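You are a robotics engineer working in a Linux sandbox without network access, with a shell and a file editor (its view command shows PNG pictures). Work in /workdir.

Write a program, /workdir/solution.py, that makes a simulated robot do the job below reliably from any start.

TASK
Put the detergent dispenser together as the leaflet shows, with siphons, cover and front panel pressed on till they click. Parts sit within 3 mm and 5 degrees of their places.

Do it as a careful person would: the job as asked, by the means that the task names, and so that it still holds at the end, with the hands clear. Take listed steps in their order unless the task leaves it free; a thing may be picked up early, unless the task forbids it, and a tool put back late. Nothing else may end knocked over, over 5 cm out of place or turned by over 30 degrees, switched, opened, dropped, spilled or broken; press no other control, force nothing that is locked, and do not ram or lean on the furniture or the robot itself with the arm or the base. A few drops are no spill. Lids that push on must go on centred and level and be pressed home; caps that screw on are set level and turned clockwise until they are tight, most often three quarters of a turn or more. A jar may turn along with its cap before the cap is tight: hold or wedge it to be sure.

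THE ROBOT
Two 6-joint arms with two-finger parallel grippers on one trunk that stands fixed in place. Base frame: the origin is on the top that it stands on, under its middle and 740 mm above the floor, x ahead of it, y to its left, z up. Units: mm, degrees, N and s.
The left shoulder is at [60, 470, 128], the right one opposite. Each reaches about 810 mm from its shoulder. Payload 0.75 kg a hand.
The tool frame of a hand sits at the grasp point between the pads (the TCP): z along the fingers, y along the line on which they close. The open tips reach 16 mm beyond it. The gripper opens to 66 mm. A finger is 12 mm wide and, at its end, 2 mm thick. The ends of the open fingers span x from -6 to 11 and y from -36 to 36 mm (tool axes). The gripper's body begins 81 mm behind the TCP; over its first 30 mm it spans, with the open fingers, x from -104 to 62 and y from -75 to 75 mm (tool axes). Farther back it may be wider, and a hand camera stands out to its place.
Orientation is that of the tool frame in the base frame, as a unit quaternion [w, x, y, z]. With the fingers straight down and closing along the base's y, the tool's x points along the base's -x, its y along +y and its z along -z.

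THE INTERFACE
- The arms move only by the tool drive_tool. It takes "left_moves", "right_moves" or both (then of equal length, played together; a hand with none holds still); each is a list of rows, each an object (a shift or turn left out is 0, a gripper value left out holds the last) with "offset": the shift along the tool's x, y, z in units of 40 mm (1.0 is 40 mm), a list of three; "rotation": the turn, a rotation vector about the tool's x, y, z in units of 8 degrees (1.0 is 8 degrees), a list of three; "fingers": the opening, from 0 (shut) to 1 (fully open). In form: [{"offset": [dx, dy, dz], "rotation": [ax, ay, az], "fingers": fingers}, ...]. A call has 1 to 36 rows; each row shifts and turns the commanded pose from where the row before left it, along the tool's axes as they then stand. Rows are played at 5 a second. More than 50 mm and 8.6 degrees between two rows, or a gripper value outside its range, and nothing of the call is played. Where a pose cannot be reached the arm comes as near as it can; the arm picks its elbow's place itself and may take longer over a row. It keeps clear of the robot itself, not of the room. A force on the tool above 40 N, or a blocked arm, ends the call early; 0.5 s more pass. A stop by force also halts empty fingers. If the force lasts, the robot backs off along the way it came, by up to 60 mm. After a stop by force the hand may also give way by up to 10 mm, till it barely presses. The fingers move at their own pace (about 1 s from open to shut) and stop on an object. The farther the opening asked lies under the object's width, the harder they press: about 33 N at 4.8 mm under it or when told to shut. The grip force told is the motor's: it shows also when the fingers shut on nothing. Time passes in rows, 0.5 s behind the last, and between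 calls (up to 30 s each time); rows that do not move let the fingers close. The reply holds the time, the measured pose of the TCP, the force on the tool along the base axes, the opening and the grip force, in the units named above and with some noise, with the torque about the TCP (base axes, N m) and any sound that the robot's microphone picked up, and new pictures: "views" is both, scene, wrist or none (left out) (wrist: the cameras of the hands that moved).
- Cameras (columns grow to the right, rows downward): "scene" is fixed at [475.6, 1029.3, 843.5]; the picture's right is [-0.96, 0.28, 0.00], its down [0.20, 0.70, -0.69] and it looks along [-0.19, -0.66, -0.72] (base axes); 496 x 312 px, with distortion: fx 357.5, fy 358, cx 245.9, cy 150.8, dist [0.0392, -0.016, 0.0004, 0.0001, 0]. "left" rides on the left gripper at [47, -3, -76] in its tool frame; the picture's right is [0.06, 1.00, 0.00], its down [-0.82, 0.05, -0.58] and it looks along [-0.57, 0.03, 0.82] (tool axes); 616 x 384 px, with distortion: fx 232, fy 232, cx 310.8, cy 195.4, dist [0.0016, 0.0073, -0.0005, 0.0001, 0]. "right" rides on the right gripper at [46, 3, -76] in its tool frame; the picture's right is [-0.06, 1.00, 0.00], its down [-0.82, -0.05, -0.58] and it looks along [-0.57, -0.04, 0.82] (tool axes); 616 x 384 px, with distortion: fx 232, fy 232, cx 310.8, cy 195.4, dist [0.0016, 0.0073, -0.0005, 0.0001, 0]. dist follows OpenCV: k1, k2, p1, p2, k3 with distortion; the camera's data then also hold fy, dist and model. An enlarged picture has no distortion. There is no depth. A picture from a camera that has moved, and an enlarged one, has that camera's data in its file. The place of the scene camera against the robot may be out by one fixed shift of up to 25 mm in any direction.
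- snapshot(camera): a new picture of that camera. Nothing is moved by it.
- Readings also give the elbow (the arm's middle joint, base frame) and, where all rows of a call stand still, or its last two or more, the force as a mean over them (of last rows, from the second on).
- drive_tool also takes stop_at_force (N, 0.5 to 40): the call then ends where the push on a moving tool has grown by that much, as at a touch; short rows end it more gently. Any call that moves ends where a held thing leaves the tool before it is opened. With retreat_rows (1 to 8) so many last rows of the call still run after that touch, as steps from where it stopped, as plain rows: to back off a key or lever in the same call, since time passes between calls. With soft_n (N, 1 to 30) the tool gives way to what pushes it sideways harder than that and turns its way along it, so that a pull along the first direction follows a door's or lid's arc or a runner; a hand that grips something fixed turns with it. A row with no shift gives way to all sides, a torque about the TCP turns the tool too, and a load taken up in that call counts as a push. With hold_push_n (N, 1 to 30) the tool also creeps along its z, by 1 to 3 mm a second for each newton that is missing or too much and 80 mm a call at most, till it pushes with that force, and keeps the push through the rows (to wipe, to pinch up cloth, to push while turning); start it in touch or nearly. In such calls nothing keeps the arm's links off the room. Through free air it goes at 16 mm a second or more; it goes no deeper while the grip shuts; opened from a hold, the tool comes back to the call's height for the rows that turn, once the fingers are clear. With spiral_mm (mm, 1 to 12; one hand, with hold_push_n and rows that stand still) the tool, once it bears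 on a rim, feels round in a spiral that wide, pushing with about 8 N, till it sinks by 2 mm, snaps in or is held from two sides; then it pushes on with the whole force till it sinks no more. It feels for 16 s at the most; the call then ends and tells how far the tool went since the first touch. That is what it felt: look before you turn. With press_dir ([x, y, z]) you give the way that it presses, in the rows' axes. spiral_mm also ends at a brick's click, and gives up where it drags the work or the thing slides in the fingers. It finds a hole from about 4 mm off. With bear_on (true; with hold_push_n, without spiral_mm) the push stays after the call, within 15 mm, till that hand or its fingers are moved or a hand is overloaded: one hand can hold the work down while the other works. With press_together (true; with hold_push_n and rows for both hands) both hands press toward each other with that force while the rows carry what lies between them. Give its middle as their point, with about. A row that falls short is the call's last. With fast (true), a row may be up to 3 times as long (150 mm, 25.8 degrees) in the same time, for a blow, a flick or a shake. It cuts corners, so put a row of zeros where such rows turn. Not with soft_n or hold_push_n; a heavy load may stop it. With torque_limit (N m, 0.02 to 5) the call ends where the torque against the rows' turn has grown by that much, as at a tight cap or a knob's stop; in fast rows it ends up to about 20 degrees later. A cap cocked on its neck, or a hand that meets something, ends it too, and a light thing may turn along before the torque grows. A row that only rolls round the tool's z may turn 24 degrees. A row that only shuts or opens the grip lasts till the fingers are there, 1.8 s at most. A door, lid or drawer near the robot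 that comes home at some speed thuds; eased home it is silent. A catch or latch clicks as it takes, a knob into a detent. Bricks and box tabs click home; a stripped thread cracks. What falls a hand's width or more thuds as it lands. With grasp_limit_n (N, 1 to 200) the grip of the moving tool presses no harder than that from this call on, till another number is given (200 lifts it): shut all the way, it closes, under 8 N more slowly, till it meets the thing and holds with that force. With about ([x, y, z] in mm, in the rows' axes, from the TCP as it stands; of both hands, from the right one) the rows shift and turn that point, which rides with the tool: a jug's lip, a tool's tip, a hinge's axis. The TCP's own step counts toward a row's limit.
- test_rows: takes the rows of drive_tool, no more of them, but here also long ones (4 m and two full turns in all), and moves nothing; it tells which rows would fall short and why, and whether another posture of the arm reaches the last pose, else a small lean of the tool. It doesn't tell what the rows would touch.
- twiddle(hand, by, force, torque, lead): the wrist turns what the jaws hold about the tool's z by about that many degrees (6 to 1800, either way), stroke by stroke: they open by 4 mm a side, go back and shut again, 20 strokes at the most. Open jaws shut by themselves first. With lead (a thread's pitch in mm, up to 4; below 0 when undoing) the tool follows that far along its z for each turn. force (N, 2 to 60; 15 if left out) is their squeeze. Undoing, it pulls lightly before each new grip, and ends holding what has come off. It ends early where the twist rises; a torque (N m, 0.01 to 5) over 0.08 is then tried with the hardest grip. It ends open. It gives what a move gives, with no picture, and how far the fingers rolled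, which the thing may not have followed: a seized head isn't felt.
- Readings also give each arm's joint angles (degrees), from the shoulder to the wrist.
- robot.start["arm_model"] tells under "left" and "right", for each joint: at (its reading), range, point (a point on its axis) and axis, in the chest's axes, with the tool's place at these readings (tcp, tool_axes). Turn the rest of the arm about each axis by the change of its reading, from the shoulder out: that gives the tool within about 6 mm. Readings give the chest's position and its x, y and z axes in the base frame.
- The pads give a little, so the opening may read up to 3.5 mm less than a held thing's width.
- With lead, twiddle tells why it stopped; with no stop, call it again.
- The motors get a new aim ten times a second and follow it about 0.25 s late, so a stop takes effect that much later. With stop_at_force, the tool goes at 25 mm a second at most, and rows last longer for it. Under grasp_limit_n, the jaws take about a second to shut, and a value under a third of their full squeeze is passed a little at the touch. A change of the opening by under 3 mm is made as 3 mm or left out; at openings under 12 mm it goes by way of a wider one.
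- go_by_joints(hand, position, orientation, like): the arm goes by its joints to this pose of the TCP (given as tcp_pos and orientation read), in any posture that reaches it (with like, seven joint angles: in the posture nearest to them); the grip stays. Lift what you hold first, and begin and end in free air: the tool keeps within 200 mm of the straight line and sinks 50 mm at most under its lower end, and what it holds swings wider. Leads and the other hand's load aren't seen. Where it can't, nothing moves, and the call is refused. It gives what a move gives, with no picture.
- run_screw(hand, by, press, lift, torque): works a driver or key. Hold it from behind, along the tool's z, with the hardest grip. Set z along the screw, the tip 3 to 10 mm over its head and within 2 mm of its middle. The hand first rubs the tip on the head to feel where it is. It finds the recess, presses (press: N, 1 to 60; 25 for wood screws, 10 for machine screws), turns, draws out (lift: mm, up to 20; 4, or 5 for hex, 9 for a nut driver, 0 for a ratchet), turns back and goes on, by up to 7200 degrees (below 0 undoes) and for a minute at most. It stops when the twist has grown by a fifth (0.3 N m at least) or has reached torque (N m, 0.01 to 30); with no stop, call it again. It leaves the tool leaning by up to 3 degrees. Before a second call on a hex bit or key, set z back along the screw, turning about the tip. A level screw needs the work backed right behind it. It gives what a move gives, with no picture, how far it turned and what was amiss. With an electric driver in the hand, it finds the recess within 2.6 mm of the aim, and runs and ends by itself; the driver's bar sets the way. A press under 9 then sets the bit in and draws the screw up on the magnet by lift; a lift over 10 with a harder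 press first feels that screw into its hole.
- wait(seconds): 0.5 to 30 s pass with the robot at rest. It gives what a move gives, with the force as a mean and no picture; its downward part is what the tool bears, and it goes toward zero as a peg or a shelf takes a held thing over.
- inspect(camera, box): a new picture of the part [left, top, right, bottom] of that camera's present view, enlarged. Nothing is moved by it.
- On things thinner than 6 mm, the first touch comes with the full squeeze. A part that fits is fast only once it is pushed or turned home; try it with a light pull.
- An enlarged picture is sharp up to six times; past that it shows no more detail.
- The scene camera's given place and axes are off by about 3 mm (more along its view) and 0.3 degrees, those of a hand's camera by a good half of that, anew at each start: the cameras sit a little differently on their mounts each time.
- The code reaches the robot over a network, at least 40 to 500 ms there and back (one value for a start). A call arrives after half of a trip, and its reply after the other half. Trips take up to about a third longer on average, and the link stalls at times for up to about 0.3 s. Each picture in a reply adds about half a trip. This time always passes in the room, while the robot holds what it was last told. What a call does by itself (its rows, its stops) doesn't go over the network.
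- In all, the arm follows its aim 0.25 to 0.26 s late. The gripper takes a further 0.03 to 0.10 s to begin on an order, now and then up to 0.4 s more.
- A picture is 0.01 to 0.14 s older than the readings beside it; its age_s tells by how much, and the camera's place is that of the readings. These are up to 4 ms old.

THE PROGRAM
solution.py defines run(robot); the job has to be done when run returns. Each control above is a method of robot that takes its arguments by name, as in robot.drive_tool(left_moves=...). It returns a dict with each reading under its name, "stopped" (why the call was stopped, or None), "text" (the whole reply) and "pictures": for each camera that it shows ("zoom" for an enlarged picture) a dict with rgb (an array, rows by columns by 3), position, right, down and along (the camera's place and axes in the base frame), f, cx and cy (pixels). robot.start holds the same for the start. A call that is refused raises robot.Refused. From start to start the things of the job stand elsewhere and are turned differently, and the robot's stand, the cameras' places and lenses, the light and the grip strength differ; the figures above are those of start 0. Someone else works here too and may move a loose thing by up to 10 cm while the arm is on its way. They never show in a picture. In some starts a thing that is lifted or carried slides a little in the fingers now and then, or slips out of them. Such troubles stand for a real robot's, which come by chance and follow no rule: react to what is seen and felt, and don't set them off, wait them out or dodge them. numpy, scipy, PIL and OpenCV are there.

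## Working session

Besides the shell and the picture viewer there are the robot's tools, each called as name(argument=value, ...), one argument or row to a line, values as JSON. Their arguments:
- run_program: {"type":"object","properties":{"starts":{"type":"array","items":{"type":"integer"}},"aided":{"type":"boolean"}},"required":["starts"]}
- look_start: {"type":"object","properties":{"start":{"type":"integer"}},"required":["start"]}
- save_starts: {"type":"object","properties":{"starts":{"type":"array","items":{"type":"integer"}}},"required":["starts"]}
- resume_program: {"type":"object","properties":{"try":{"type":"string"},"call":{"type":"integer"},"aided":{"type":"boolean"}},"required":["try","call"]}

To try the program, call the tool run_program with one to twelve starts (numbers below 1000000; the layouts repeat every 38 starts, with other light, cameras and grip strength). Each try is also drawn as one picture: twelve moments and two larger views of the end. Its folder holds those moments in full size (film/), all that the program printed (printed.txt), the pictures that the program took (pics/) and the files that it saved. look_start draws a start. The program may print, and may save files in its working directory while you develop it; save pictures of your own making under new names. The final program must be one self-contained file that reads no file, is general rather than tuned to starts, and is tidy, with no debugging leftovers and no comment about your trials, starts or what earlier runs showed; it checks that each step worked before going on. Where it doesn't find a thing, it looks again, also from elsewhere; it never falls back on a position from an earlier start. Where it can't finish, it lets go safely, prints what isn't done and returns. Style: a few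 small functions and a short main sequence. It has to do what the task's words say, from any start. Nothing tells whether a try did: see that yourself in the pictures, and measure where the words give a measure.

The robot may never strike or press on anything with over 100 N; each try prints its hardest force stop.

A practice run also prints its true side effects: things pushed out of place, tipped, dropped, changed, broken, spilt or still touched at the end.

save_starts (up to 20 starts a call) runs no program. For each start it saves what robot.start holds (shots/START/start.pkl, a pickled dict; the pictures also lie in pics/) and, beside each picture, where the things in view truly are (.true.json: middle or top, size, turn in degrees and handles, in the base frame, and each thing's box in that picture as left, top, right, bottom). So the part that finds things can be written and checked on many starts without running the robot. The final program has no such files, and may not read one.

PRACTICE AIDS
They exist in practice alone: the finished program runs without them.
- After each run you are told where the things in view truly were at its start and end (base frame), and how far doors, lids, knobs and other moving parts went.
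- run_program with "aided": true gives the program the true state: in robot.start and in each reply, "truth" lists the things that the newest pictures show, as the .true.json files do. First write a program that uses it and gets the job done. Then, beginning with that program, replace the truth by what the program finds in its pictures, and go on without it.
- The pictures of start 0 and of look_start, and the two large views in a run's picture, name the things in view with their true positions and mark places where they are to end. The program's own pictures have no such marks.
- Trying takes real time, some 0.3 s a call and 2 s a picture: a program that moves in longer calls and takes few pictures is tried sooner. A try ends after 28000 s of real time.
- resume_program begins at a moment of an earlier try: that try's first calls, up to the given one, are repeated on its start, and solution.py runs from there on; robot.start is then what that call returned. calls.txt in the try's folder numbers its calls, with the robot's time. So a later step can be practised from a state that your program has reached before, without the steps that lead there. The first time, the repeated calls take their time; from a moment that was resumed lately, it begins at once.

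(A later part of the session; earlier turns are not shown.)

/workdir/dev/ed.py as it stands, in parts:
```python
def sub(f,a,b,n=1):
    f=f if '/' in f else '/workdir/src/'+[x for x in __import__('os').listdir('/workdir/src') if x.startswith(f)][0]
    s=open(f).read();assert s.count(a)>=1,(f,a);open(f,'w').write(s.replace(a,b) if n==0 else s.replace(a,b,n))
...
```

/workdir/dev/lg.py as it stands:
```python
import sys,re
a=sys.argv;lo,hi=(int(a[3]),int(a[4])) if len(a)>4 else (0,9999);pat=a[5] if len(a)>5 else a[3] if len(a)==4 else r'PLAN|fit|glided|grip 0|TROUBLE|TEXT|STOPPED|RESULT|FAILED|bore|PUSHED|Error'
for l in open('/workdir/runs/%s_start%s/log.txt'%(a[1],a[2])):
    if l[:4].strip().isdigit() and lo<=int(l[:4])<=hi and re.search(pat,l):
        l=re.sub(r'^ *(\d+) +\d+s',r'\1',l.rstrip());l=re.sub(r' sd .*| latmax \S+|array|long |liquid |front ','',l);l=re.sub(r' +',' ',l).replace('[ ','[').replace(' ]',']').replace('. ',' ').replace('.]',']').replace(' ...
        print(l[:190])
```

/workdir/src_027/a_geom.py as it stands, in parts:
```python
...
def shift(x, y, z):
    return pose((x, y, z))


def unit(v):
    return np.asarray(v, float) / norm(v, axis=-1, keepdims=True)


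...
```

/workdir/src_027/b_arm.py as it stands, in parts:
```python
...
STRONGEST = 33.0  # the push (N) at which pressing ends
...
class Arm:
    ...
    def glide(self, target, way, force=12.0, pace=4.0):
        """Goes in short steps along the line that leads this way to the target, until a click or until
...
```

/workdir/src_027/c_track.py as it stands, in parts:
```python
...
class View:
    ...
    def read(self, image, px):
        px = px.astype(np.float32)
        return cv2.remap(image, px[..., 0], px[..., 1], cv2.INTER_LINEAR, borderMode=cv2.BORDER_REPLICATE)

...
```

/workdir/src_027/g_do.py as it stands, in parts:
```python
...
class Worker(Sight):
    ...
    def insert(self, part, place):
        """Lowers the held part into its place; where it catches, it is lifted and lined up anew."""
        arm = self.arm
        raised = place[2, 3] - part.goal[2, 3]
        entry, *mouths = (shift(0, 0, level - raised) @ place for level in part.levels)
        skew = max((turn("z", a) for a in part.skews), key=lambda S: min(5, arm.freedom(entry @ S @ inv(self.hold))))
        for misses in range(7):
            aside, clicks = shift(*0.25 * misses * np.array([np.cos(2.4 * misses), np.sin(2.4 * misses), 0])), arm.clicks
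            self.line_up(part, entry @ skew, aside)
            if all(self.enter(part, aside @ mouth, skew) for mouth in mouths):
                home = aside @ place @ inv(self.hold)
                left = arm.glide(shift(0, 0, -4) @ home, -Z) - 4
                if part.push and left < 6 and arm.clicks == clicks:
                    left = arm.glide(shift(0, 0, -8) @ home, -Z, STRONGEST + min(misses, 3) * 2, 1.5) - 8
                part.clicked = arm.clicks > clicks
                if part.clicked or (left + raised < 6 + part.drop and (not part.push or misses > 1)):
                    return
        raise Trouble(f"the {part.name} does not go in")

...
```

```bash
cd /workdir && cat src/e_plan* src/f_see*
```

```text
# ---------------------------------------------------------------- planning

CELL, ORIGIN, CELLS = 1.5, np.array([-640.0, -620.0]), (760, 900)
HOVER = 50.0  # how far back from a grip the hand stops to look


@functools.cache
def finger_points(opening):
    """Points round both fingers, denser toward the tips."""
    points = []
    for z in (16, 12, 8, 3, -3, -10, -18, -26, -34, -42, -50):
        half, inside, outside = (np.interp(-z, -FINGER[:, 0], FINGER[:, k]) for k in (1, 2, 3))
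        for x, y in itertools.product(np.linspace(-half, half, int(half / 2.6) + 2), (inside, outside)):
            points += [(x, y + opening / 2, z), (x, -y - opening / 2, z)]
    return np.array(points)


class Terrain:
    """A map of the heights of everything that stands about."""

    def __init__(self, things, arm):
        x, y = np.meshgrid(*(ORIGIN[k] + CELL * np.arange(CELLS[1 - k]) for k in (0, 1)))
        heights = np.clip((y - 135) * 1.4, 0, 290) * (np.abs(x) < 290)  # the leaflet leans away behind the board
        trunk = apply(arm.base, -SHOULDERS["left"])
        for (a, b, _), radius, top in ((trunk, 45, 900), (trunk, 95, 40), (arm.base[:3, 3], 75, 260), (arm.base[:3, 3], 160, 40)):
            heights = np.maximum(heights, top * (np.hypot(x - a, y - b) < radius))
        for shape, T in things:
            points = apply(T, shape.cloud(1.4))
            np.maximum.at(heights, self.cells(points), points[:, 2])
        self.near, self.wide = (cv2.dilate(heights, cv2.getStructuringElement(cv2.MORPH_ELLIPSE, (n, n))) for n in (3, 15))

    @staticmethod
    def cells(points):
        return tuple(np.clip(np.rint((points[..., k] - ORIGIN[k]) / CELL), 0, CELLS[1 - k] - 1).astype(int) for k in (1, 0))

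    def gap(self, poses, points, wide=True):
        """For each pose, the least height of these points over the map."""
        gaps = [np.zeros(0)]
        for k in range(0, len(poses), 500):
            p = points @ poses[k:k + 500, :3, :3].transpose(0, 2, 1) + poses[k:k + 500, None, :3, 3]
            gaps.append((p[..., 2] - (self.wide if wide else self.near)[self.cells(p)]).min(1))
        return np.concatenate(gaps)

    def grip_costs(self, arm, part, places):
        """How awkward each grip is with the part at each of these places; inf where it can't be done."""
        tools = np.asarray(places)[:, None] @ part.grips
        back = tools @ shift(0, 0, -HOVER)
        freedom = np.min([arm.freedom(T) for T in (tools, back, shift(0, 0, 75) @ tools)], axis=0)
        costs = np.where((freedom > 2) & (tools[..., 2, 2] < -0.45), 8 / np.maximum(freedom, 2), np.inf)
        costs += 2 * (1 + tools[..., 2, 2]) + 3 * np.abs(tools[..., 2, 1]) + norm(tools[..., :2, 3] - arm.base[:2, 3], axis=-1) / 400
        body = np.min([self.gap(T[np.isfinite(costs)], HAND.cloud(16)) for T in (tools, back)], axis=0)
        costs[np.isfinite(costs)] += np.where(body > 4, 8 / np.maximum(body, 4), np.inf)
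        for opening in np.unique(part.openings):
            chosen = np.isfinite(costs) & (part.openings == opening)
            points = np.vstack([finger_points(opening), finger_points(opening - 8)[:40]])
            tips = np.min([self.gap(tools[chosen] @ shift(0, 0, -d), points, wide=False) for d in (0, 12, 28)], axis=0)
            costs[chosen] += np.where(tips > 0.3, 0.5 * (self.gap(tools[chosen], points) < 0.3), np.inf)
        return costs + part.costs / 2 + part.failures

    def spots(self, part, rests):
        """Free places on the board where the part can be put down in one of these ways."""
        rng = np.random.default_rng(0)
        turns = np.array([part.resting(turn("z", a) @ rest @ shift(*-part.middle)) for rest in rests for a in range(0, 360, 15)])
        places = turns[rng.integers(len(turns), size=8000)]
        places[:, :2, 3] += rng.uniform((-330, -150), (330, 100), (8000, 2))
        core = (0.7 * part.shape.corners + 0.3 * part.middle) @ places[:, :3, :3].transpose(0, 2, 1) + places[:, None, :3, 3]
        places = places[(np.abs(core[..., :2] - (0, -25)) < (342, 142)).all((1, 2))]
        return places[self.gap(places, part.shape.cloud(10)) > -0.2][:60000 // len(part.grips)]

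    def plan(self, arm, part):
        """The next move: which grip to take, where to put the part, and whether that is its goal.

        A part that can't go straight in is first turned or stood up at free spots, or else shifted there as it lies."""
        raises = np.repeat([0, part.drop], len(part.turns))
        places = np.array([shift(0, 0, h) @ part.goal @ S for h, S in zip(raises, part.turns * 2)])
        costs = self.grip_costs(arm, part, places) + (raises[:, None] > 0)
        now = self.grip_costs(arm, part, [part.pose])[0]
        for good_enough, rests in ((12, part.rests), (99, [pose((0, 0, 0), part.pose[:3, :3])])):
            if (now + costs).min() > good_enough:
                spots = self.spots(part, rests)
                detour = sum(norm(spots[:, :2, 3] - T[:2, 3], axis=1) for T in (part.pose, part.goal))[:, None] / 1000
                there, to_go = self.grip_costs(arm, part, spots) + detour, costs.min(0)
                for _ in range(3):
                    via = there + (there + to_go).min(1, keepdims=True, initial=np.inf) + 3
                    to_go = np.minimum(to_go, via.min(0, initial=np.inf))
                places, costs = np.vstack([places, spots]), np.vstack([costs, via])
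        place, grip = np.unravel_index(np.argmin(now + costs), costs.shape)
        if not np.isfinite(now[grip] + costs[place, grip]):
            raise Trouble(f"the {part.name} lies where it can't be gripped")
        return grip, places[place], place < len(raises)

    def route(self, arm, target, load, floor):
        """Joint angles that lead to the target: straight up, across above the floor and straight down, as low as is clear.

        Where the trunk is in the way, the arm draws in for the crossing. None if there is no such way."""
        points = np.vstack([HAND.cloud(16), finger_points(round(arm.width))[::3], load])
        ends, best = np.array([arm.tool, target]), (-np.inf, None)
        for drawn_in, lifts in itertools.product((0, 2), sorted(itertools.product((0, 25, 50, 80, 120, 170), repeat=2), key=sum)):
            up, down = (np.array([shift(0, 0, h) @ T for h in np.linspace(0, lift, lift // 15 + 1)]) for T, lift in zip(ends, lifts))
            if best[0] < (10 if drawn_in else 22) and arm.freedom(np.vstack([up[1:], down])).min() >= 0:
                up, down = arm.joints(up), arm.joints(down[::-1])
                across = [up[-1], *[np.r_[q[0], -18, 120, 0, 78, q[5]] for q in (up[-1], down[0])[:drawn_in]], down[0]]
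                tools = np.array([arm.base @ forward(q + arm.zero) for a, b in zip(across, across[1:])
                                  for q in np.linspace(a, b, int(np.abs(a - b).max() / 2.5) + 2)])
                gaps = self.gap(tools, points)
                off_the_trunk = min(np.argmax(gaps > -300), 99 if drawn_in else 2)
                gap = min(gaps[off_the_trunk:].min(), max(10, (points @ tools[:, 2, :3].T + tools[:, 2, 3]).min() - floor))
                if gap > best[0]:
                    best = gap, [*up[1:], *across[1:], *down[1:]]
        return best[1] if best[0] > 3 else None

    def viewpoints(self, arm, point, distance):
        """Tool poses from which the camera sees the point past the fingers, the most convenient first."""
        aims = [turn("z", 90) @ DOWN @ turn("y", off) @ shift(*-arm.mount[:3, 3]) for off in (7, 15, 24)]
        leans = [(0, 0)] + [(lean, way) for lean in (12, 24, 36, 48) for way in range(0, 360, 45)]
        tools = np.array([shift(*point) @ turn("z", way) @ turn("x", lean) @ turn("z", spin - way) @ shift(0, 0, distance) @ aim
                          for lean, way in leans for spin in range(0, 360, 45) for aim in aims])
        tools = tools[(arm.freedom(tools) > 6) & (self.gap(tools, np.vstack([HAND.cloud(16), finger_points(FULLY_OPEN)])) > 35)]
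        steepness = unit((tools @ arm.mount)[:, :3, 3] - point)[:, 2]
        return tools[np.argsort(np.degrees(np.arccos(steepness.clip(0, 1))) + 0.1 * np.abs(arm.joints(tools) - arm.q).sum(1))]


# ---------------------------------------------------------------- seeing

LOOSE, FIRM = np.array([5, 5, 3, 3, 3, 4.0]), np.array([2, 2, 2, 1.5, 1.5, 1.5])  # how far a part may be off
GRIPPED = np.array([4, 1.1, 4, 1.2, 7, 1.2])  # the same between the fingers, in the tool's axes


def finger_hulls(arm):
    """The corners of the convex pieces of an arm's fingers, a little generous."""
    return [apply(arm.tool, [(x * (half + 2), side * (arm.width / 2 + y), z + 1) for z, half, inside, outside in FINGER[k:k + 2]
                             for x in (1, -1) for y in (inside - 0.7, outside + 1.5)]) for k in range(3) for side in (1, -1)]


def colour_mask(view, colour, balance=True):
    """The pixels of a colour; the board serves as a grey card."""
    rgb, grey = cv2.GaussianBlur(view.rgb, (0, 0), 0.8), np.full(3, 90.0)
    px = view.project([(x, y, DECK) for x in range(-340, 341, 8) for y in range(-170, 121, 8) if abs(x) > 110 or y < -125])
    if balance and view.shows(px).sum() > 60:
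        grey = np.percentile(view.read(rgb, px[view.shows(px)][None])[0], 35, axis=0) + 1
    hue, saturation, value = cv2.split(cv2.cvtColor(np.clip(rgb * (grey.mean() / grey), 0, 255).astype(np.uint8), cv2.COLOR_RGB2HSV))
    if colour == "pale":
        mask = (saturation < 45) & (value > 1.3 * grey.mean() + 8)
    else:
        bands = {"yellow": [(16, 34, 160), (20, 34, 115)][:1 + balance], "teal": [(70, 96, 80)], "blue": [(98, 122, 95)]}[colour]
        mask = np.any([(hue >= low) & (hue <= high) & (saturation > least) & (value > 25) for low, high, least in bands], axis=0)
    return mask.astype(np.uint8) * view.free


def outline_in(view, points):
    return cv2.convexHull(view.project(points).astype(np.float32))


def centroid(polygon):
    m = cv2.moments(polygon)
    return np.array([m["m10"], m["m01"]]) / m["m00"] if m["m00"] > 0 else polygon[0, 0]


def blobs(mask, least=25):
    """The convex outlines of a mask's patches."""
    contours = cv2.findContours(mask, cv2.RETR_EXTERNAL, cv2.CHAIN_APPROX_SIMPLE)[0]
    return [cv2.convexHull(c).astype(np.float32) for c in contours if cv2.contourArea(c) > least]


def tray_guesses(view):
    """Where the tray would be if a blue and a yellow patch were its labels, the likeliest first."""
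    def labels(colour):
        flat = [view.at_height(blob[:, 0], FLOOR)[:, :2].astype(np.float32) for blob in blobs(colour_mask(view, colour, balance=False))]
        sizes = [norm(np.log((np.sort(cv2.minAreaRect(p)[1]) + 1) / (16, 56))) for p in flat]
        return [(size, centroid(p[:, None])) for size, p in zip(sizes, flat) if size < 0.8]
    pairs = [(s + t + 3 * abs(np.log(norm(b - a) / 90 + 1e-3)), a, b) for s, a in labels("blue") for t, b in labels("yellow")]
    return [shift(*(a + b) / 2, 0) @ turn("z", heading(b - a) - 90) @ shift(-46, 0, 0)
            for odd, a, b in sorted(pairs, key=lambda pair: pair[0])[:3] if odd < 2]


def patches(view, colour, known):
    """The patches of a colour on and round the board, apart from the tray and these known parts: for each its
    convex outline, and which of its corners are cut off by something."""
    clear = view.free.copy()
    labels = [rectangle(16, 76, y - 10, y + 10, FLOOR) for y in (-45, 45)]
    for points in [apply(p.pose, p.shape.hull) for p in known if p.colour == colour] + ([TRAY.corners] if colour == "pale" else labels):
        cv2.fillConvexPoly(clear, outline_in(view, points).astype(np.int32), 0)
    mask = cv2.morphologyEx(colour_mask(view, colour) & clear, cv2.MORPH_OPEN, np.ones((3, 3), np.uint8))
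    for part in known:
        cv2.fillConvexPoly(clear, outline_in(view, apply(part.pose, part.shape.hull)).astype(np.int32), 0)
    clear, table = cv2.erode(clear, np.ones((7, 7), np.uint8)), outline_in(view, [(x, y, DECK) for x in (-520, 520) for y in (-300, 150)])
    return [(blob, clear[tuple(blob[:, 0, ::-1].T.astype(int))] == 0) for blob in blobs(mask)
            if cv2.pointPolygonTest(table, centroid(blob).tolist(), False) > 0]


def part_guesses(view, blob, cut, part):
    """Poses in which the part would have about this outline: the two likeliest for each way in which it may lie."""
    rng, angles = np.random.default_rng(0), np.radians(np.arange(0, 360, 10))
    ways = np.array([np.cos(angles), np.sin(angles)])
    outline, whole = (blob[:, 0] @ ways).max(0), ~cut[(blob[:, 0] @ ways).argmax(0)]
    if whole.sum() < 14:
        return []
    tilts = Rotation.from_rotvec(rng.normal(size=(9000, 3)) * (1, 1, 0) * rng.choice((0, 4, 25), (9000, 1)), degrees=True)
    kinds = rng.integers(len(part.lies), size=9000)
    lies = np.array(part.lies)[kinds, :3, :3]
    axes = (Rotation.from_euler("z", rng.uniform(0, 360, 9000), degrees=True) * tilts).as_matrix() @ lies
    corners = (part.shape.hull - part.middle) @ axes.transpose(0, 2, 1)
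    lifts = rng.choice((0, 0, 0, 5, 12, 25, 45), 9000)
    places = view.at_height(np.tile(centroid(blob), (9000, 1)), (DECK + lifts - corners[..., 2].min(1))[:, None])
    for _ in range(3):
        gaps = outline - (view.project(places[:, None] + corners) @ ways).max(1)
        places = view.at_height(view.project(places) + gaps[:, whole] @ np.linalg.pinv(ways[:, whole]), places[:, 2:])
    misfit = np.sqrt((np.where(whole, gaps, gaps.clip(0)) ** 2).mean(1))
    misfit = misfit * norm(places - view.camera[:3, 3], axis=1) / view.f + tilts.magnitude() * 2 + lifts / 25
    chosen, order = [], np.argsort(misfit)
    order = order[misfit[order] < 2 + 0.04 * np.ptp(part.shape.corners)]
    for kind in range(len(part.lies)):
        enough = len(chosen) + 2
        for k in order[kinds[order] == kind][:100]:
            T = pose(places[k], axes[k]) @ shift(*-part.middle)
            if len(chosen) < enough and not any(part.alike(T, other) for other in chosen):
                chosen.append(T)
    return chosen


def fit_part(views, part, guess, spread, others, loose=False, starts=200):
    """Fits a part about its own middle; spread is given in the axes of the work frame or as a 6 x 6 factor.

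    A loose part is drawn onto the board or table as far as the pictures leave its height open."""
    middle = shift(*part.middle)
    fit = Fit(views, [(part.shape, inv(middle))], guess @ middle, spread, others, starts)
    points = apply(fit.pose @ inv(middle), part.shape.cloud(4) if part.shape.tube is None else part.shape.hull)
    fit.afloat = (points[:, 2] - DECK * BOARD.contains(points * (1, 1, 0) + Z)).min()
    if loose and abs(fit.afloat) < 8:
        pull = fit.covariance[:, 2] / (fit.covariance[2, 2] + (0.08 + np.ptp(points, axis=0).max() / 700) ** 2)
        fit.pose = nudged(fit.pose, -fit.afloat * pull)
    fit.pose, fit.score = fit.pose @ inv(middle), fit.match - 1.2 / np.sqrt(fit.seen + 1)
    return fit


def stray_edges(view, part, T, others):
    """The length of the sharp edges inside a part's outline that nothing known explains, as a share of its own."""
    T = fit_part([view], part, T, FIRM, others, starts=20).pose
    inside = cv2.fillConvexPoly(np.zeros_like(view.free), outline_in(view, apply(T, part.shape.hull)).astype(np.int32), 1) & view.free
    for corners in part.shape.ornaments:
        if not part.shape.hides(apply(inv(T), view.camera[:3, 3]), corners).any():
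            cv2.fillConvexPoly(inside, outline_in(view, apply(T, corners)).astype(np.int32), 0)
    own = view.visible_edges(part.shape, T, [], 9999)[0]
    scale = view.f / norm(apply(T, part.middle) - view.camera[:3, 3])
    for px in view.project(np.vstack([own] + [view.visible_edges(*other, [(part.shape, T)], 9999)[0] for other in others])):
        cv2.circle(inside, px.round().astype(int), int(2 + 1.3 * scale), 0, -1)
    edges = cv2.Canny(cv2.GaussianBlur(view.planes[..., 0] * 0.75, (0, 0), 1).astype(np.uint8), 20, 45) > 0
    return (edges & inside).sum() / (max(2, 1.5 * scale) * (len(own) + 1))


def recognise(parts, views, newest):
    """Gives the missing parts their poses where a guess from the newest views holds in two or more views.

    Returns the points at which a part seems to lie that only one view shows."""
    known, missing, found = [p for p in parts if p.pose is not None], [p for p in parts if p.pose is None], []
    others, strictness = FIXED + [(p.shape, p.pose) for p in known], (12 / max(12, len(views))) ** 2
    for part in missing:
        guesses = [T for T in [part.last_seen] if T is not None] + [shift(0, 0, h) @ part.goal for h in (0, 15, 30) if part.moved]
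        for view in newest:
            guesses += [T for patch in patches(view, part.colour, known) for T in part_guesses(view, *patch, part)]
        for T in guesses:
            showing = [view for view in views if view.shows(view.project(apply(T, part.shape.cloud(10)))).mean() > 0.6][-4:]
            fit = fit_part(showing, part, T, np.array([7, 7, 7, 6, 6, 4.0]), others, loose=True, starts=40)
            if fit.score > 0.3 and fit.afloat > -8:
                stray = np.mean([stray_edges(view, part, fit.pose, others) for view in showing]) - part.shape.clutter
                odd = min(0.1, abs(fit.afloat) / 80) + part.oddness(fit.pose) - 0.08 * (T is part.last_seen)
                found.append((fit.score - strictness * max(0, stray) - odd, part, fit.pose, len(showing)))
    found = sorted([f for f in found if f[0] > 0.28], key=lambda f: -f[0])
    for _, part, T, count in found:
        inside = apply(T, part.shape.cloud(10))
        clash = max(p.shape.contains(apply(inv(p.pose), inside), 6 if p.colour == part.colour else -1).mean() if p.pose is not None else 0 for p in parts)
        if part.pose is None and count > 1 and clash < 0.3:
            part.pose, part.sure = T, part.shape.tube is None
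    return [apply(T, part.middle) for _, part, T, count in found if part.pose is None and count == 1]


def bore_contrast(view, part, z):
    """How sharply the brightness steps round the ring where a tube's end face would have its bore."""
    angles, radii = np.meshgrid(np.radians(np.arange(0, 360, 6)), np.arange(3.5, 6.6, 0.3))
    face = np.stack([radii * np.cos(angles), radii * np.sin(angles), z + 0 * radii], -1)
    grey = np.log(view.read(view.planes[..., 0], view.project(apply(part.pose, face))))
    return np.median(np.ptp(grey, axis=0))


def spread_about(point, T, spread):
    """A spread given in the frame T, as a factor about a point in the axes of the work frame."""
    factor = np.kron(np.eye(2), T[:3, :3]) @ np.diag(spread)
    factor[:3] += np.cross(np.radians(factor[3:].T), point - T[:3, 3]).T
    return factor


class Sight:
    """What is known of the scene, and the ways of looking at it."""

    def __init__(self, robot):
        self.arm, self.observer, self.parts = Arm(robot, "left"), Arm(robot, "right"), leaflet()
        self.carried, self.grip, self.hold = None, 0, np.eye(4)

    def things(self, but=None):
        return FIXED + [(p.shape, p.pose) for p in self.parts if p is not but and p.pose is not None and p is not self.carried]

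    def terrain(self, but=None):
        return Terrain(self.things(but), self.arm)

    def travel(self, *targets):
        """Takes the hand to the first of these poses to which there is a clear way."""
        load = np.zeros((0, 3)) if self.carried is None else apply(self.hold, self.carried.shape.cloud(10))
        floor, terrain = 85 if any(part.pose is None for part in self.parts) else 45, self.terrain()
        path = next(filter(None, (terrain.route(self.arm, target, load, floor) for target in targets[:30])), None)
        if path is None:
            raise Trouble("there is no clear way for the hand")
        if not self.arm.follow(path):
            raise Trouble("the arm was stopped on its way")

    def view(self, arm, points=None, margin=10):
        picture = arm.picture(points, margin)
        blind = finger_hulls(arm)
        if arm is self.observer and norm(self.arm.tool[:2, 3]) < 250:
            blind += finger_hulls(self.arm) + list(apply(self.arm.tool, HAND.corners).reshape(-1, 8, 3))
        return View(picture, arm.camera(), blind)

    def locate(self, arm, views, starts=200):
        """Corrects the arm's own place and its views by the tray, the board and what is built in; returns whether they show."""
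        camera, H = arm.camera(), arm.sway()
        firm = FIXED + [(p.shape, p.pose) for p in self.parts if p.done]
        others = [(p.shape, self.arm.tool @ self.hold if p is self.carried else p.pose) for p in self.parts if p.pose is not None and not p.done]
        fit = Fit(views, [(shape, inv(camera) @ T) for shape, T in firm], camera,
                  np.linalg.cholesky(H @ arm.doubt @ H.T), others, starts)
        if fit.seen < 100 or fit.match < (0.38 if len(firm) == 2 else 0.34):
            return False
        arm.learn(camera @ inv(fit.pose) @ camera, fit.covariance / fit.match ** 4)
        for view in views:
            view.camera = arm.camera()
        return True

    def find_tray(self):
        """Looks over the table until the tray is found; from then on the arms work in the tray's frame."""
        arm = self.arm
        for bearing, height in ((-45, 400), (-10, 400), (-80, 400), (-45, 330), (25, 400), (-28, 330), (-62, 330)):
            camera = shift(*SHOULDERS["left"][:2], height) @ turn("z", bearing) @ shift(245, 0, 0) @ turn("y", -10) @ DOWN
            arm.follow([arm.joints(camera @ shift(*-arm.mount[:3, 3]))])
            view, base = self.view(arm), arm.base
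            for tray in tray_guesses(view):
                arm.base = inv(tray) @ base
                view.camera = arm.camera()
                if self.locate(arm, [view]):
                    arm.doubt = arm.doubt + np.diag([40, 40, 0, 0, 0, 8] + [0] * 6) ** 2 + UNSURE
                    return arm.learn(arm.camera(), np.diag([1.5, 1.5, 1, 0.25, 0.25, 0.15]) ** 2)
            arm.base = base
        raise Trouble("the tray was not found")

    def post_observer(self):
        """Sets the right hand's camera where it sees the tray from the side."""
        arm = self.observer
        arm.base = self.arm.base @ shift(*SHOULDERS["right"] - SHOULDERS["left"])
        for x, y, z in ((390, 290, 400), (420, 250, 370), (370, 270, 380), (500, 120, 330)):
            tool = shift(x, y, z) @ turn("z", heading((-x, -y))) @ turn("y", -38) @ DOWN @ shift(*-arm.mount[:3, 3])
            if arm.freedom(tool) > 0:
                arm.follow([arm.joints(shift(0, 0, max(0, 360 - arm.tool[2, 3])) @ arm.tool), arm.joints(tool)])
                if self.locate(arm, [self.view(arm, TRAY.corners, 70)], starts=300):
                    return
        raise Trouble("the right hand's camera does not find the tray")

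    def visit(self, tools, merits):
        """Takes the camera to the best of these viewpoints; returns whether it knows its place there."""
        arm = self.arm
        arm.grip(FULLY_OPEN)
        self.travel(*tools[np.argsort(-merits)])
        views = [self.view(arm)]
        if self.locate(arm, views):
            return True
        arm.doubt = arm.doubt + UNSURE
        return self.locate(arm, views, starts=300)

    def look_over(self, middle, reach, views):
        """Adds a view that shows as much as it can of a square area, from a side that is new."""
        arm, ticks = self.arm, np.linspace(-reach, reach, 15)
        area = np.array([(middle[0] + x, middle[1] + y, 2 * DECK) for x in ticks for y in ticks])
        tools, here = self.terrain().viewpoints(arm, area.mean(0), 250 + reach), View(arm.lens, arm.camera(), finger_hulls(arm))
        earlier = np.array([view.shows(view.project(area)) for view in views]).reshape(-1, len(area))
        worth, ways = 0.5 ** earlier.sum(0), unit((tools @ arm.mount)[:, :3, 3] - area.mean(0))
        apart = [norm((ways - unit(view.camera[:3, 3] - area.mean(0))) * (1, 0.4, 1), axis=1)
                 for view, shown in zip(views, earlier) if shown.mean() > 0.4]
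        seen = np.array([here.shows(here.project(apply(arm.tool @ inv(T), area))) for T in tools]) @ worth / worth.sum()
        new = np.min(apart + [np.full(len(tools), 0.35)], axis=0)
        if self.visit(tools, seen + new - 0.8 * (1 - ways[:, 2]) - np.linspace(0, 0.1, len(tools))):
            views.append(self.view(arm, area, 15))

    def search(self, wanted, *points):
        """Looks for the parts whose place is unknown, round these points and all over, till the wanted one is found."""
        board = [((230, -15), 140), ((-215, -15), 130), ((-350, -15), 110)]
        areas, views = [(p, 90) for p in points] + board, []
        further = [((0, -15), 140)] + board + [((x, -200), 140) for x in (0, 280, -280)] + board
        while areas and len(views) < 36 and any(p.pose is None for p in self.parts):
            area, count = areas.pop(0), len(views)
            for _ in range(2):
                self.look_over(*area, views)
            hints = recognise(self.parts, views, views[count:])
            if hints and area[1] > 90:
                areas.insert(0, (hints[0], 90))
            if not areas and wanted.pose is None and further:
                areas = [further.pop(0)]
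```

```bash
cd /workdir && ls runs | tail -12 && ls runs/027_start234 && ls dev
```

```text
026_start244
026_start246
026_start260
026_start263
027_start234
027_start246
027_start260
027_start301
027_start314
027_start317
027_start329
027_start335
calls.txt
film
film.png
fits.pkl
log.txt
pics
printed.txt
rec.pkl
solution.py
v0002_locate_0.jpg
v0016_search_0.jpg
v0016_search_1.jpg
v0016_search_2.jpg
v0016_search_3.jpg
v0019_locate_0.jpg
v0023_fit_0.jpg
v0036_fit_0.jpg
v0036_fit_1.jpg
v0041_fit_0.jpg
v0041_fit_1.jpg
v0048_fit_0.jpg
v0048_fit_1.jpg
v0067_fit_0.jpg
v0067_fit_1.jpg
v0070_fit_0.jpg
v0083_fit_0.jpg
v0083_fit_1.jpg
v0086_fit_0.jpg
v0086_fit_1.jpg
v0101_fit_0.jpg
v0101_fit_1.jpg
v0121_fit_0.jpg
v0121_fit_1.jpg
v0125_fit_0.jpg
v0136_fit_0.jpg
v0136_fit_1.jpg
v0141_fit_0.jpg
v0141_fit_1.jpg
v0154_fit_0.jpg
v0154_fit_1.jpg
v0177_fit_0.jpg
v0177_fit_1.jpg
v0180_fit_0.jpg
v0192_fit_0.jpg
v0192_fit_1.jpg
v0197_fit_0.jpg
v0197_fit_1.jpg
v0208_fit_0.jpg
v0208_fit_1.jpg
v0227_fit_0.jpg
v0227_fit_1.jpg
v0231_fit_0.jpg
v0234_fit_0.jpg
v0237_fit_0.jpg
v0249_fit_0.jpg
v0249_fit_1.jpg
v0257_fit_0.jpg
v0257_fit_1.jpg
v0290_fit_0.jpg
v0290_fit_1.jpg
v0294_fit_0.jpg
v0297_fit_0.jpg
v0300_fit_0.jpg
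v0312_fit_0.jpg
v0312_fit_1.jpg
v0317_fit_0.jpg
v0317_fit_1.jpg
v0351_fit_0.jpg
v0351_fit_1.jpg
v0355_fit_0.jpg
v0367_fit_0.jpg
v0367_fit_1.jpg
v0370_fit_0.jpg
v0370_fit_1.jpg
v0400_fit_0.jpg
v0400_fit_1.jpg
v0404_fit_0.jpg
v0407_fit_0.jpg
v0418_fit_0.jpg
v0418_fit_1.jpg
v0423_fit_0.jpg
v0423_fit_1.jpg
v0451_fit_0.jpg
v0451_fit_1.jpg
__pycache__
a.png
bench.pkl
bench.py
bench0.py
bshow.py
build.py
bundle.pkl
bundle.py
cams.pkl
crop.py
e1.py
e2.py
e3.py
e4.py
ed.py
fshow.py
hooks.py
kin.py
lg.py
load.py
m.png
m2.png
mdl.py
mg.py
mock.py
mont.py
mv.py
o1.txt
o2.txt
over.py
rtest.py
so.py
sr.py
t1.py
t10.py
t11.py
t12.py
t13.py
t14.py
t15.py
t16.py
t17.py
t18.py
t19.py
t2.py
t20.py
t21.py
t22.py
t23.py
t24.py
t25.py
t26.py
t27.py
t28.py
t29.py
t3.py
t30.py
t31.py
t32.py
t33.py
t34.py
t35.py
t36.py
t37.py
t38.py
t39.py
t4.py
t40.py
t41.py
t42.py
t5.py
t6.py
t7.py
t8.py
t9.py
tab.py
tab.txt
tab2.py
x0.py
x1.py
x2.py
```

```bash
cd /workdir && cat dev/ed.py && cat dev/build.py && cat dev/mv.py && python3 dev/lg.py 027 234 0 999 'glided' | sed -n 1,60p
```

```text
def sub(f,a,b,n=1):
    f=f if '/' in f else '/workdir/src/'+[x for x in __import__('os').listdir('/workdir/src') if x.startswith(f)][0]
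    s=open(f).read();assert s.count(a)>=1,(f,a);open(f,'w').write(s.replace(a,b) if n==0 else s.replace(a,b,n))
def span(f,a,b,new):
    f=f if '/' in f else '/workdir/src/'+[x for x in __import__('os').listdir('/workdir/src') if x.startswith(f)][0]
    s=open(f).read();i=s.index(a);j=s.index(b,i) if b else len(s);open(f,'w').write(s[:i]+new+s[j:])
import sys,glob
s=''.join(open(f).read() for f in sorted(glob.glob('/workdir/src/[a-z]_*.py')))
if len(sys.argv)>1: s+=f"\n\nexec(open('/workdir/dev/hooks.py').read())\n"+(f"exec(open('/workdir/dev/{sys.argv[1]}.py').read())\n" if sys.argv[1]!='dev' else '')
open('/workdir/solution.py','w').write(s);compile(s,'s','exec');print(len(s.splitlines()),'lines')
exec(open('/workdir/dev/load.py').read())
R,V=pickle.load(open('runs/%s_start%s/rec.pkl'%(sys.argv[1],sys.argv[2]),'rb'));lo,hi=int(sys.argv[3]),int(sys.argv[4]);c=0
for m in R:
    if m[0]=='move':
        c=m[1]
        if lo<=c<=hi: print(c,ptxt(m[6]),'miss',(m[4]-m[3]).round(2),'F',m[5].round())
    elif lo<=c<=hi and m[1]=='left': print('   cam->tool',ptxt(m[3]@inv(m[5])))
31 glided left 1.0 off [0.2 0 1 0 0.1 -0.1] w17.4 13.8:3 6.0:3 3.0:3 1.0:4
44 glided left -0.1 off [-0.6 -0.1 -0.1 -0.2 0.2 -0] w1.8 5.4:2 2.7:3 -0.1:3
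62 glided left 4.5 off [-0.3 0.4 4.5 0.4 0 -0] w1.8 17.3:3 12.9:3 9.4:3 5.0:4 4.5:12 4.5:15 4.5:0
78 glided left -0.7 off [-1.1 -0.4 -0.7 -0.2 0.3 -0] w16.8 16.3:3 13.7:3 6.7:4 3.2:1 -0.7:2
97 glided left 0.9 off [-0.1 -0.1 0.9 0.1 0.1 -0] w1.8 7.7:3 5.6:3 0.9:3
116 glided left 4.3 off [-0.3 -0.3 4.3 -0.1 0 -0.1] w1.8 13.2:3 8.9:3 6.0:4 4.4:9 4.1:9 4.0:12 4.3:0
129 glided left 0.6 off [-0.4 0 0.6 0 0.3 0] w65.6 14.3:3 6.0:3 0.6:3
148 glided left 0.4 off [0 0.4 0.4 0.3 0 -0.1] w50.2 8.9:3 4.4:3 0.4:3
171 glided left 3.6 off [0.1 0.8 3.6 0.3 -0.1 -0.1] w50.1 3.9:4 3.7:9 3.6:9 3.5:11 3.4:12 3.3:13 3.6:0
185 glided left 0.7 off [0.5 0.2 0.7 -0.1 -0.1 0.1] w65.1 13.6:3 5.2:3 0.7:3
202 glided left -0.2 off [-0.1 -0.9 -0.2 0.1 -0.1 0.1] w50.0 8.7:2 5.0:3 -0.2:3
221 glided left 4.4 off [1.3 0.8 4.4 0.3 -0.3 0.1] w50.0 16.9:3 13.5:3 9.8:3 5.6:3 4.2:12 4.2:15 4.4:-0
242 glided left -0.2 off [0.2 0 -0.2 0.3 -0.2 0] w28.0 15.7:4 7.4:3 -0.2:4
269 glided left 5.8 off [-0.3 1 5.8 0.3 0.1 0.2] w14.1 17.8:3 14.4:4 9.4:3 6.0:3 5.5:9 5.2:13 5.8:1
283 glided left 8.5 off [-0.5 1.6 8.5 0.6 0.2 0.4] w14.0 9.1:18 9.1:18 9.0:20 8.9:20 8.8:21 7.9:23 8.5:2
305 glided left 0.1 off [0.4 0.3 0.1 -0.1 -0.2 -0.2] w28.0 15.4:3 7.3:3 0.1:3
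334 glided left 5.6 off [0.3 1.5 5.6 0.6 0 -0.1] w14.3 21.2:3 16.9:3 13.0:4 9.4:3 5.8:4 5.2:14 5.6:3
344 glided left 8.3 off [-0.1 1.3 8.3 0.5 -0.2 -0.1] w14.0 9.1:13 8.9:16 8.7:17 8.7:19 8.7:22 7.8:21 8.3:3
362 glided left -0.0 off [0.2 0.4 0 -0.1 0.1 0] w26.0 13.3:2 6.9:3 4.9:3 -0.0:3
387 glided left 5.9 off [0.3 1 5.9 0.6 0.1 -0] w10.9 7.5:3 6.1:2 5.9:5 5.6:11 5.6:10 5.3:14 5.9:2
395 glided left 8.9 off [0.3 0.6 8.9 0.5 -0.2 -0] w10.9 9.6:9 9.6:9 9.5:11 9.5:11 9.4:13 8.7:16 8.9:0
412 glided left 0.7 off [0 0.4 0.7 0 0 -0.1] w25.9 12.7:3 4.6:3 0.7:3
438 glided left 5.2 off [-0.2 1.1 5.2 0.4 0 -0.1] w15.2 20.8:2 17.0:3 13.1:3 8.1:2 5.4:6 4.9:14 5.2:2
446 glided left 8.4 off [0.1 1.1 8.4 0.4 0 0.2] w15.2 8.9:12 8.8:15 8.8:17 8.6:21 8.6:21 8.0:24 8.4:-0
```

```bash
cd /workdir && python3 - <<'E'
exec(open('dev/ed.py').read())
sub('g_','''                    left = arm.glide(shift(0, 0, -8) @ home, -Z, STRONGEST + min(misses, 3) * 2, 1.5) - 8
''','''                    inward = 1.4 * unit((arm.base - home)[:2, 3]) * bool(part.seat)  # else the yielding arm drags the seat outward
                    left = arm.glide(shift(*inward, -8) @ home, -Z, STRONGEST + min(misses, 3) * 2, 1.5) - 8
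''')
E
python3 dev/build.py dev && time python3 dev/mock.py 0 1 4 13 | tail -12
```

```text
1264 lines
0 The dispenser is put together.
    ld21* lb0* bi1* si0* bs60* ss9 ss41* cc0* fp26 fp0* 270 calls 7s
1 The dispenser is put together.
    ld16* lb0* bi0* si0* bs13 bs41* ss7 ss13 ss41* cc0* fp7 fp13 fp0* 348 calls 10s
4 The dispenser is put together.
    ld21* lb0* bi1* si1* bs101* ss8 ss41* cc0* fp0* 243 calls 5s
13 The dispenser is put together.
    ld17* lb0* bi1* si0* bs20* ss81* cc1* fp1* 228 calls 4s
real	0m27.125s
user	0m43.110s
sys	0m0.791s
```

run_program(
  starts=[340,341,343,344,346,350,352,355],
)

```text
start 340: the program ran to its end; ended at 1084 s after 537 calls; force stops 0; side effects: none; picture: runs/028_start340/film.png
truly, at the start (base frame, mm): long divider middle [516.0, 382.0, 35.0], turned -45.0 degrees; liquid baffle middle [467.0, 332.0, 38.0], turned -45.0 degrees; softener insert middle [283.0, 42.0, 31.0], turned -135.0 degrees; bleach insert middle [235.0, 100.0, 31.0], turned 63.0 degrees; softener siphon middle [173.0, 194.0, 29.0], turned -135.0 degrees; bleach siphon middle [131.0, 152.0, 29.0], turned -135.0 degrees; insert cover middle [148.0, 14.0, 24.0], turned -135.0 degrees; front panel middle [621.0, 481.0, 22.0], turned 142.0 degrees; detergent dispenser middle [356.0, 224.0, 37.0], turned -135.0 degrees; grey work board middle [343.0, 237.0, 12.0], turned -135.0 degrees
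truly, at the end (base frame, mm): long divider middle [355.0, 212.0, 39.0], turned -45.0 degrees; liquid baffle middle [388.0, 245.0, 42.0], turned -135.0 degrees; softener insert middle [297.0, 217.0, 35.0], turned 45.0 degrees; bleach insert middle [361.0, 153.0, 35.0], turned -135.0 degrees; bleach siphon middle [361.0, 153.0, 37.0], turned 148.0 degrees; insert cover middle [329.0, 186.0, 71.0], turned 45.0 degrees; front panel middle [280.0, 300.0, 48.0], turned -135.0 degrees; detergent dispenser middle [357.0, 223.0, 37.0], turned -135.0 degrees; grey work board middle [343.0, 237.0, 12.0], turned -135.0 degrees; dispenser leaflet middle [483.0, -18.0, 133.0], turned -134.0 degrees
The dispenser is put together.

start 341: the program ran to its end; ended at 1012 s after 576 calls; force stops 0; side effects: none; picture: runs/028_start341/film.png
truly, at the start (base frame, mm): long divider middle [516.0, 382.0, 35.0], turned -45.0 degrees; liquid baffle middle [467.0, 332.0, 38.0], turned -45.0 degrees; softener insert middle [314.0, 42.0, 31.0], turned -98.0 degrees; bleach insert middle [219.0, 106.0, 31.0], turned -135.0 degrees; softener siphon middle [158.0, 202.0, 19.0], turned -32.0 degrees; bleach siphon middle [131.0, 152.0, 29.0], turned -135.0 degrees; insert cover middle [148.0, 14.0, 24.0], turned -135.0 degrees; front panel middle [613.0, 482.0, 23.0], turned -52.0 degrees; detergent dispenser middle [356.0, 224.0, 37.0], turned -135.0 degrees; grey work board middle [343.0, 237.0, 12.0], turned -135.0 degrees
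truly, at the end (base frame, mm): long divider middle [356.0, 214.0, 39.0], turned -45.0 degrees; liquid baffle middle [389.0, 247.0, 42.0], turned -135.0 degrees; softener insert middle [298.0, 218.0, 35.0], turned 45.0 degrees; bleach insert middle [362.0, 154.0, 35.0], turned -135.0 degrees; bleach siphon middle [362.0, 154.0, 37.0], turned 166.0 degrees; insert cover middle [329.0, 187.0, 71.0], turned -135.0 degrees; front panel middle [280.0, 301.0, 48.0], turned -135.0 degrees; detergent dispenser middle [357.0, 224.0, 37.0], turned -135.0 degrees; grey work board middle [343.0, 237.0, 12.0], turned -135.0 degrees; dispenser leaflet middle [559.0, 48.0, 133.0], turned -134.0 degrees
The dispenser is put together.

start 343: the program ran to its end; ended at 1126 s after 593 calls; force stops 0; side effects: none; picture: runs/028_start343/film.png
truly, at the start (base frame, mm): long divider middle [466.0, 362.0, 28.0], turned 135.0 degrees; liquid baffle middle [465.0, 331.0, 38.0], turned -45.0 degrees; softener insert middle [283.0, 42.0, 31.0], turned -135.0 degrees; bleach insert middle [197.0, 98.0, 31.0], turned -40.0 degrees; softener siphon middle [185.0, 204.0, 19.0], turned 158.0 degrees; bleach siphon middle [129.0, 132.0, 19.0], turned -147.0 degrees; insert cover middle [148.0, 14.0, 24.0], turned -135.0 degrees; front panel middle [625.0, 469.0, 22.0], turned 136.0 degrees; detergent dispenser middle [356.0, 224.0, 37.0], turned -135.0 degrees; grey work board middle [343.0, 237.0, 12.0], turned -135.0 degrees
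truly, at the end (base frame, mm): long divider middle [356.0, 213.0, 39.0], turned -45.0 degrees; liquid baffle middle [388.0, 245.0, 42.0], turned -135.0 degrees; softener insert middle [298.0, 217.0, 35.0], turned 45.0 degrees; bleach insert middle [361.0, 153.0, 35.0], turned 45.0 degrees; softener siphon middle [298.0, 217.0, 37.0], turned 145.0 degrees; bleach siphon middle [361.0, 153.0, 37.0], turned 129.0 degrees; insert cover middle [329.0, 186.0, 71.0], turned 45.0 degrees; front panel middle [280.0, 300.0, 48.0], turned -135.0 degrees; detergent dispenser middle [357.0, 223.0, 37.0], turned -135.0 degrees; grey work board middle [343.0, 237.0, 12.0], turned -135.0 degrees; dispenser leaflet middle [546.0, 53.0, 133.0], turned -133.0 degrees
The dispenser is put together.

start 344: the program ran to its end; ended at 945 s after 533 calls; force stops 0; side effects: none; picture: runs/028_start344/film.png
truly, at the start (base frame, mm): long divider middle [447.0, 301.0, 19.0], turned 136.0 degrees; liquid baffle middle [467.0, 332.0, 38.0], turned -45.0 degrees; softener insert middle [301.0, 17.0, 31.0], turned -45.0 degrees; bleach insert middle [193.0, 101.0, 31.0], turned 172.0 degrees; softener siphon middle [173.0, 194.0, 29.0], turned -135.0 degrees; bleach siphon middle [131.0, 152.0, 29.0], turned -135.0 degrees; insert cover middle [148.0, 14.0, 24.0], turned -135.0 degrees; front panel middle [564.0, 420.0, 25.0], turned 32.0 degrees; detergent dispenser middle [356.0, 224.0, 37.0], turned -135.0 degrees; grey work board middle [343.0, 237.0, 12.0], turned -135.0 degrees
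truly, at the end (base frame, mm): long divider middle [356.0, 213.0, 39.0], turned 135.0 degrees; liquid baffle middle [388.0, 245.0, 42.0], turned -135.0 degrees; softener insert middle [298.0, 217.0, 35.0], turned 45.0 degrees; bleach insert middle [360.0, 154.0, 35.0], turned 45.0 degrees; bleach siphon middle [360.0, 154.0, 37.0], turned 141.0 degrees; insert cover middle [329.0, 186.0, 71.0], turned 45.0 degrees; front panel middle [280.0, 300.0, 48.0], turned -135.0 degrees; detergent dispenser middle [357.0, 223.0, 37.0], turned -135.0 degrees; grey work board middle [343.0, 237.0, 12.0], turned -135.0 degrees; dispenser leaflet middle [560.0, 54.0, 133.0], turned -134.0 degrees
The dispenser is put together.

start 346: the program ran to its end; ended at 817 s after 465 calls; force stops 0; side effects: none; picture: runs/028_start346/film.png
truly, at the start (base frame, mm): long divider middle [516.0, 382.0, 35.0], turned -45.0 degrees; liquid baffle middle [467.0, 332.0, 38.0], turned -45.0 degrees; softener insert middle [316.0, 37.0, 31.0], turned 142.0 degrees; bleach insert middle [218.0, 67.0, 31.0], turned -135.0 degrees; softener siphon middle [174.0, 212.0, 19.0], turned -64.0 degrees; bleach siphon middle [131.0, 152.0, 29.0], turned -135.0 degrees; insert cover middle [148.0, 14.0, 24.0], turned -135.0 degrees; front panel middle [568.0, 434.0, 47.0], turned 135.0 degrees; detergent dispenser middle [356.0, 224.0, 37.0], turned -135.0 degrees; grey work board middle [343.0, 237.0, 12.0], turned -135.0 degrees
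truly, at the end (base frame, mm): long divider middle [355.0, 212.0, 39.0], turned -45.0 degrees; liquid baffle middle [388.0, 245.0, 42.0], turned -135.0 degrees; softener insert middle [298.0, 217.0, 35.0], turned -135.0 degrees; bleach insert middle [361.0, 153.0, 35.0], turned 45.0 degrees; softener siphon middle [298.0, 217.0, 37.0], turned 140.0 degrees; bleach siphon middle [361.0, 153.0, 37.0], turned -13.0 degrees; insert cover middle [328.0, 186.0, 71.0], turned 45.0 degrees; front panel middle [279.0, 300.0, 48.0], turned -135.0 degrees; detergent dispenser middle [356.0, 223.0, 37.0], turned -135.0 degrees; grey work board middle [343.0, 237.0, 12.0], turned -135.0 degrees; dispenser leaflet middle [529.0, 28.0, 133.0], turned -133.0 degrees
The dispenser is put together.

start 350: the program ran to its end; ended at 1205 s after 637 calls; force stops 0; side effects: none; picture: runs/028_start350/film.png
truly, at the start (base frame, mm): long divider middle [522.0, 325.0, 19.0], turned -54.0 degrees; liquid baffle middle [467.0, 332.0, 38.0], turned -45.0 degrees; softener insert middle [312.0, 56.0, 31.0], turned -17.0 degrees; bleach insert middle [219.0, 106.0, 31.0], turned -135.0 degrees; softener siphon middle [165.0, 215.0, 19.0], turned -145.0 degrees; bleach siphon middle [131.0, 152.0, 29.0], turned -135.0 degrees; insert cover middle [148.0, 14.0, 24.0], turned -135.0 degrees; front panel middle [574.0, 450.0, 25.0], turned -47.0 degrees; detergent dispenser middle [356.0, 224.0, 37.0], turned -135.0 degrees; grey work board middle [343.0, 237.0, 12.0], turned -135.0 degrees
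truly, at the end (base frame, mm): long divider middle [355.0, 212.0, 39.0], turned 135.0 degrees; liquid baffle middle [388.0, 245.0, 42.0], turned -135.0 degrees; softener insert middle [296.0, 217.0, 35.0], turned 45.0 degrees; bleach insert middle [361.0, 152.0, 35.0], turned 45.0 degrees; bleach siphon middle [361.0, 152.0, 37.0], turned -125.0 degrees; insert cover middle [328.0, 186.0, 71.0], turned 45.0 degrees; front panel middle [279.0, 299.0, 48.0], turned -135.0 degrees; detergent dispenser middle [356.0, 222.0, 37.0], turned -135.0 degrees; grey work board middle [343.0, 237.0, 12.0], turned -135.0 degrees; dispenser leaflet middle [563.0, 46.0, 133.0], turned -136.0 degrees
softener insert: the softener insert isn't where it was expected; looking again
The dispenser is put together.

start 352: the program ran to its end; ended at 1189 s after 637 calls; force stops 0; side effects: none; picture: runs/028_start352/film.png
truly, at the start (base frame, mm): long divider middle [520.0, 316.0, 21.0], turned -51.0 degrees; liquid baffle middle [465.0, 331.0, 38.0], turned -45.0 degrees; softener insert middle [283.0, 42.0, 31.0], turned -135.0 degrees; bleach insert middle [195.0, 110.0, 31.0], turned -159.0 degrees; softener siphon middle [173.0, 194.0, 29.0], turned -135.0 degrees; bleach siphon middle [131.0, 152.0, 29.0], turned -135.0 degrees; insert cover middle [148.0, 14.0, 24.0], turned -135.0 degrees; front panel middle [596.0, 471.0, 25.0], turned 39.0 degrees; detergent dispenser middle [356.0, 224.0, 37.0], turned -135.0 degrees; grey work board middle [343.0, 237.0, 12.0], turned -135.0 degrees
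truly, at the end (base frame, mm): long divider middle [357.0, 213.0, 39.0], turned 135.0 degrees; liquid baffle middle [389.0, 245.0, 42.0], turned -135.0 degrees; softener insert middle [299.0, 217.0, 35.0], turned 45.0 degrees; bleach insert middle [361.0, 153.0, 35.0], turned 45.0 degrees; bleach siphon middle [361.0, 153.0, 37.0], turned 138.0 degrees; insert cover middle [329.0, 187.0, 71.0], turned 44.0 degrees; front panel middle [281.0, 301.0, 48.0], turned -135.0 degrees; detergent dispenser middle [357.0, 223.0, 37.0], turned -135.0 degrees; grey work board middle [343.0, 237.0, 12.0], turned -135.0 degrees; dispenser leaflet middle [537.0, 43.0, 133.0], turned -135.0 degrees
The dispenser is put together.

start 355: the program ran to its end; ended at 753 s after 437 calls; force stops 0; side effects: none; picture: runs/028_start355/film.png
truly, at the start (base frame, mm): long divider middle [435.0, 393.0, 28.0], turned 135.0 degrees; liquid baffle middle [430.0, 366.0, 38.0], turned -45.0 degrees; softener insert middle [238.0, 64.0, 31.0], turned 174.0 degrees; bleach insert middle [184.0, 141.0, 31.0], turned -135.0 degrees; softener siphon middle [138.0, 230.0, 29.0], turned -135.0 degrees; bleach siphon middle [95.0, 187.0, 29.0], turned -135.0 degrees; insert cover middle [113.0, 49.0, 24.0], turned -135.0 degrees; front panel middle [533.0, 469.0, 47.0], turned 135.0 degrees; detergent dispenser middle [321.0, 259.0, 37.0], turned -135.0 degrees; grey work board middle [308.0, 272.0, 12.0], turned -135.0 degrees; dispenser leaflet middle [526.0, 106.0, 133.0], turned -137.0 degrees
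truly, at the end (base frame, mm): long divider middle [321.0, 249.0, 39.0], turned -45.0 degrees; liquid baffle middle [353.0, 281.0, 42.0], turned -135.0 degrees; softener insert middle [262.0, 253.0, 35.0], turned 45.0 degrees; bleach insert middle [327.0, 189.0, 35.0], turned 45.0 degrees; softener siphon middle [262.0, 253.0, 37.0], turned 13.0 degrees; bleach siphon middle [327.0, 189.0, 37.0], turned 161.0 degrees; insert cover middle [294.0, 222.0, 71.0], turned -135.0 degrees; front panel middle [245.0, 336.0, 48.0], turned -135.0 degrees; detergent dispenser middle [322.0, 259.0, 37.0], turned -135.0 degrees; grey work board middle [308.0, 272.0, 12.0], turned -135.0 degrees; dispenser leaflet middle [526.0, 106.0, 133.0], turned -137.0 degrees
The dispenser is put together.
```

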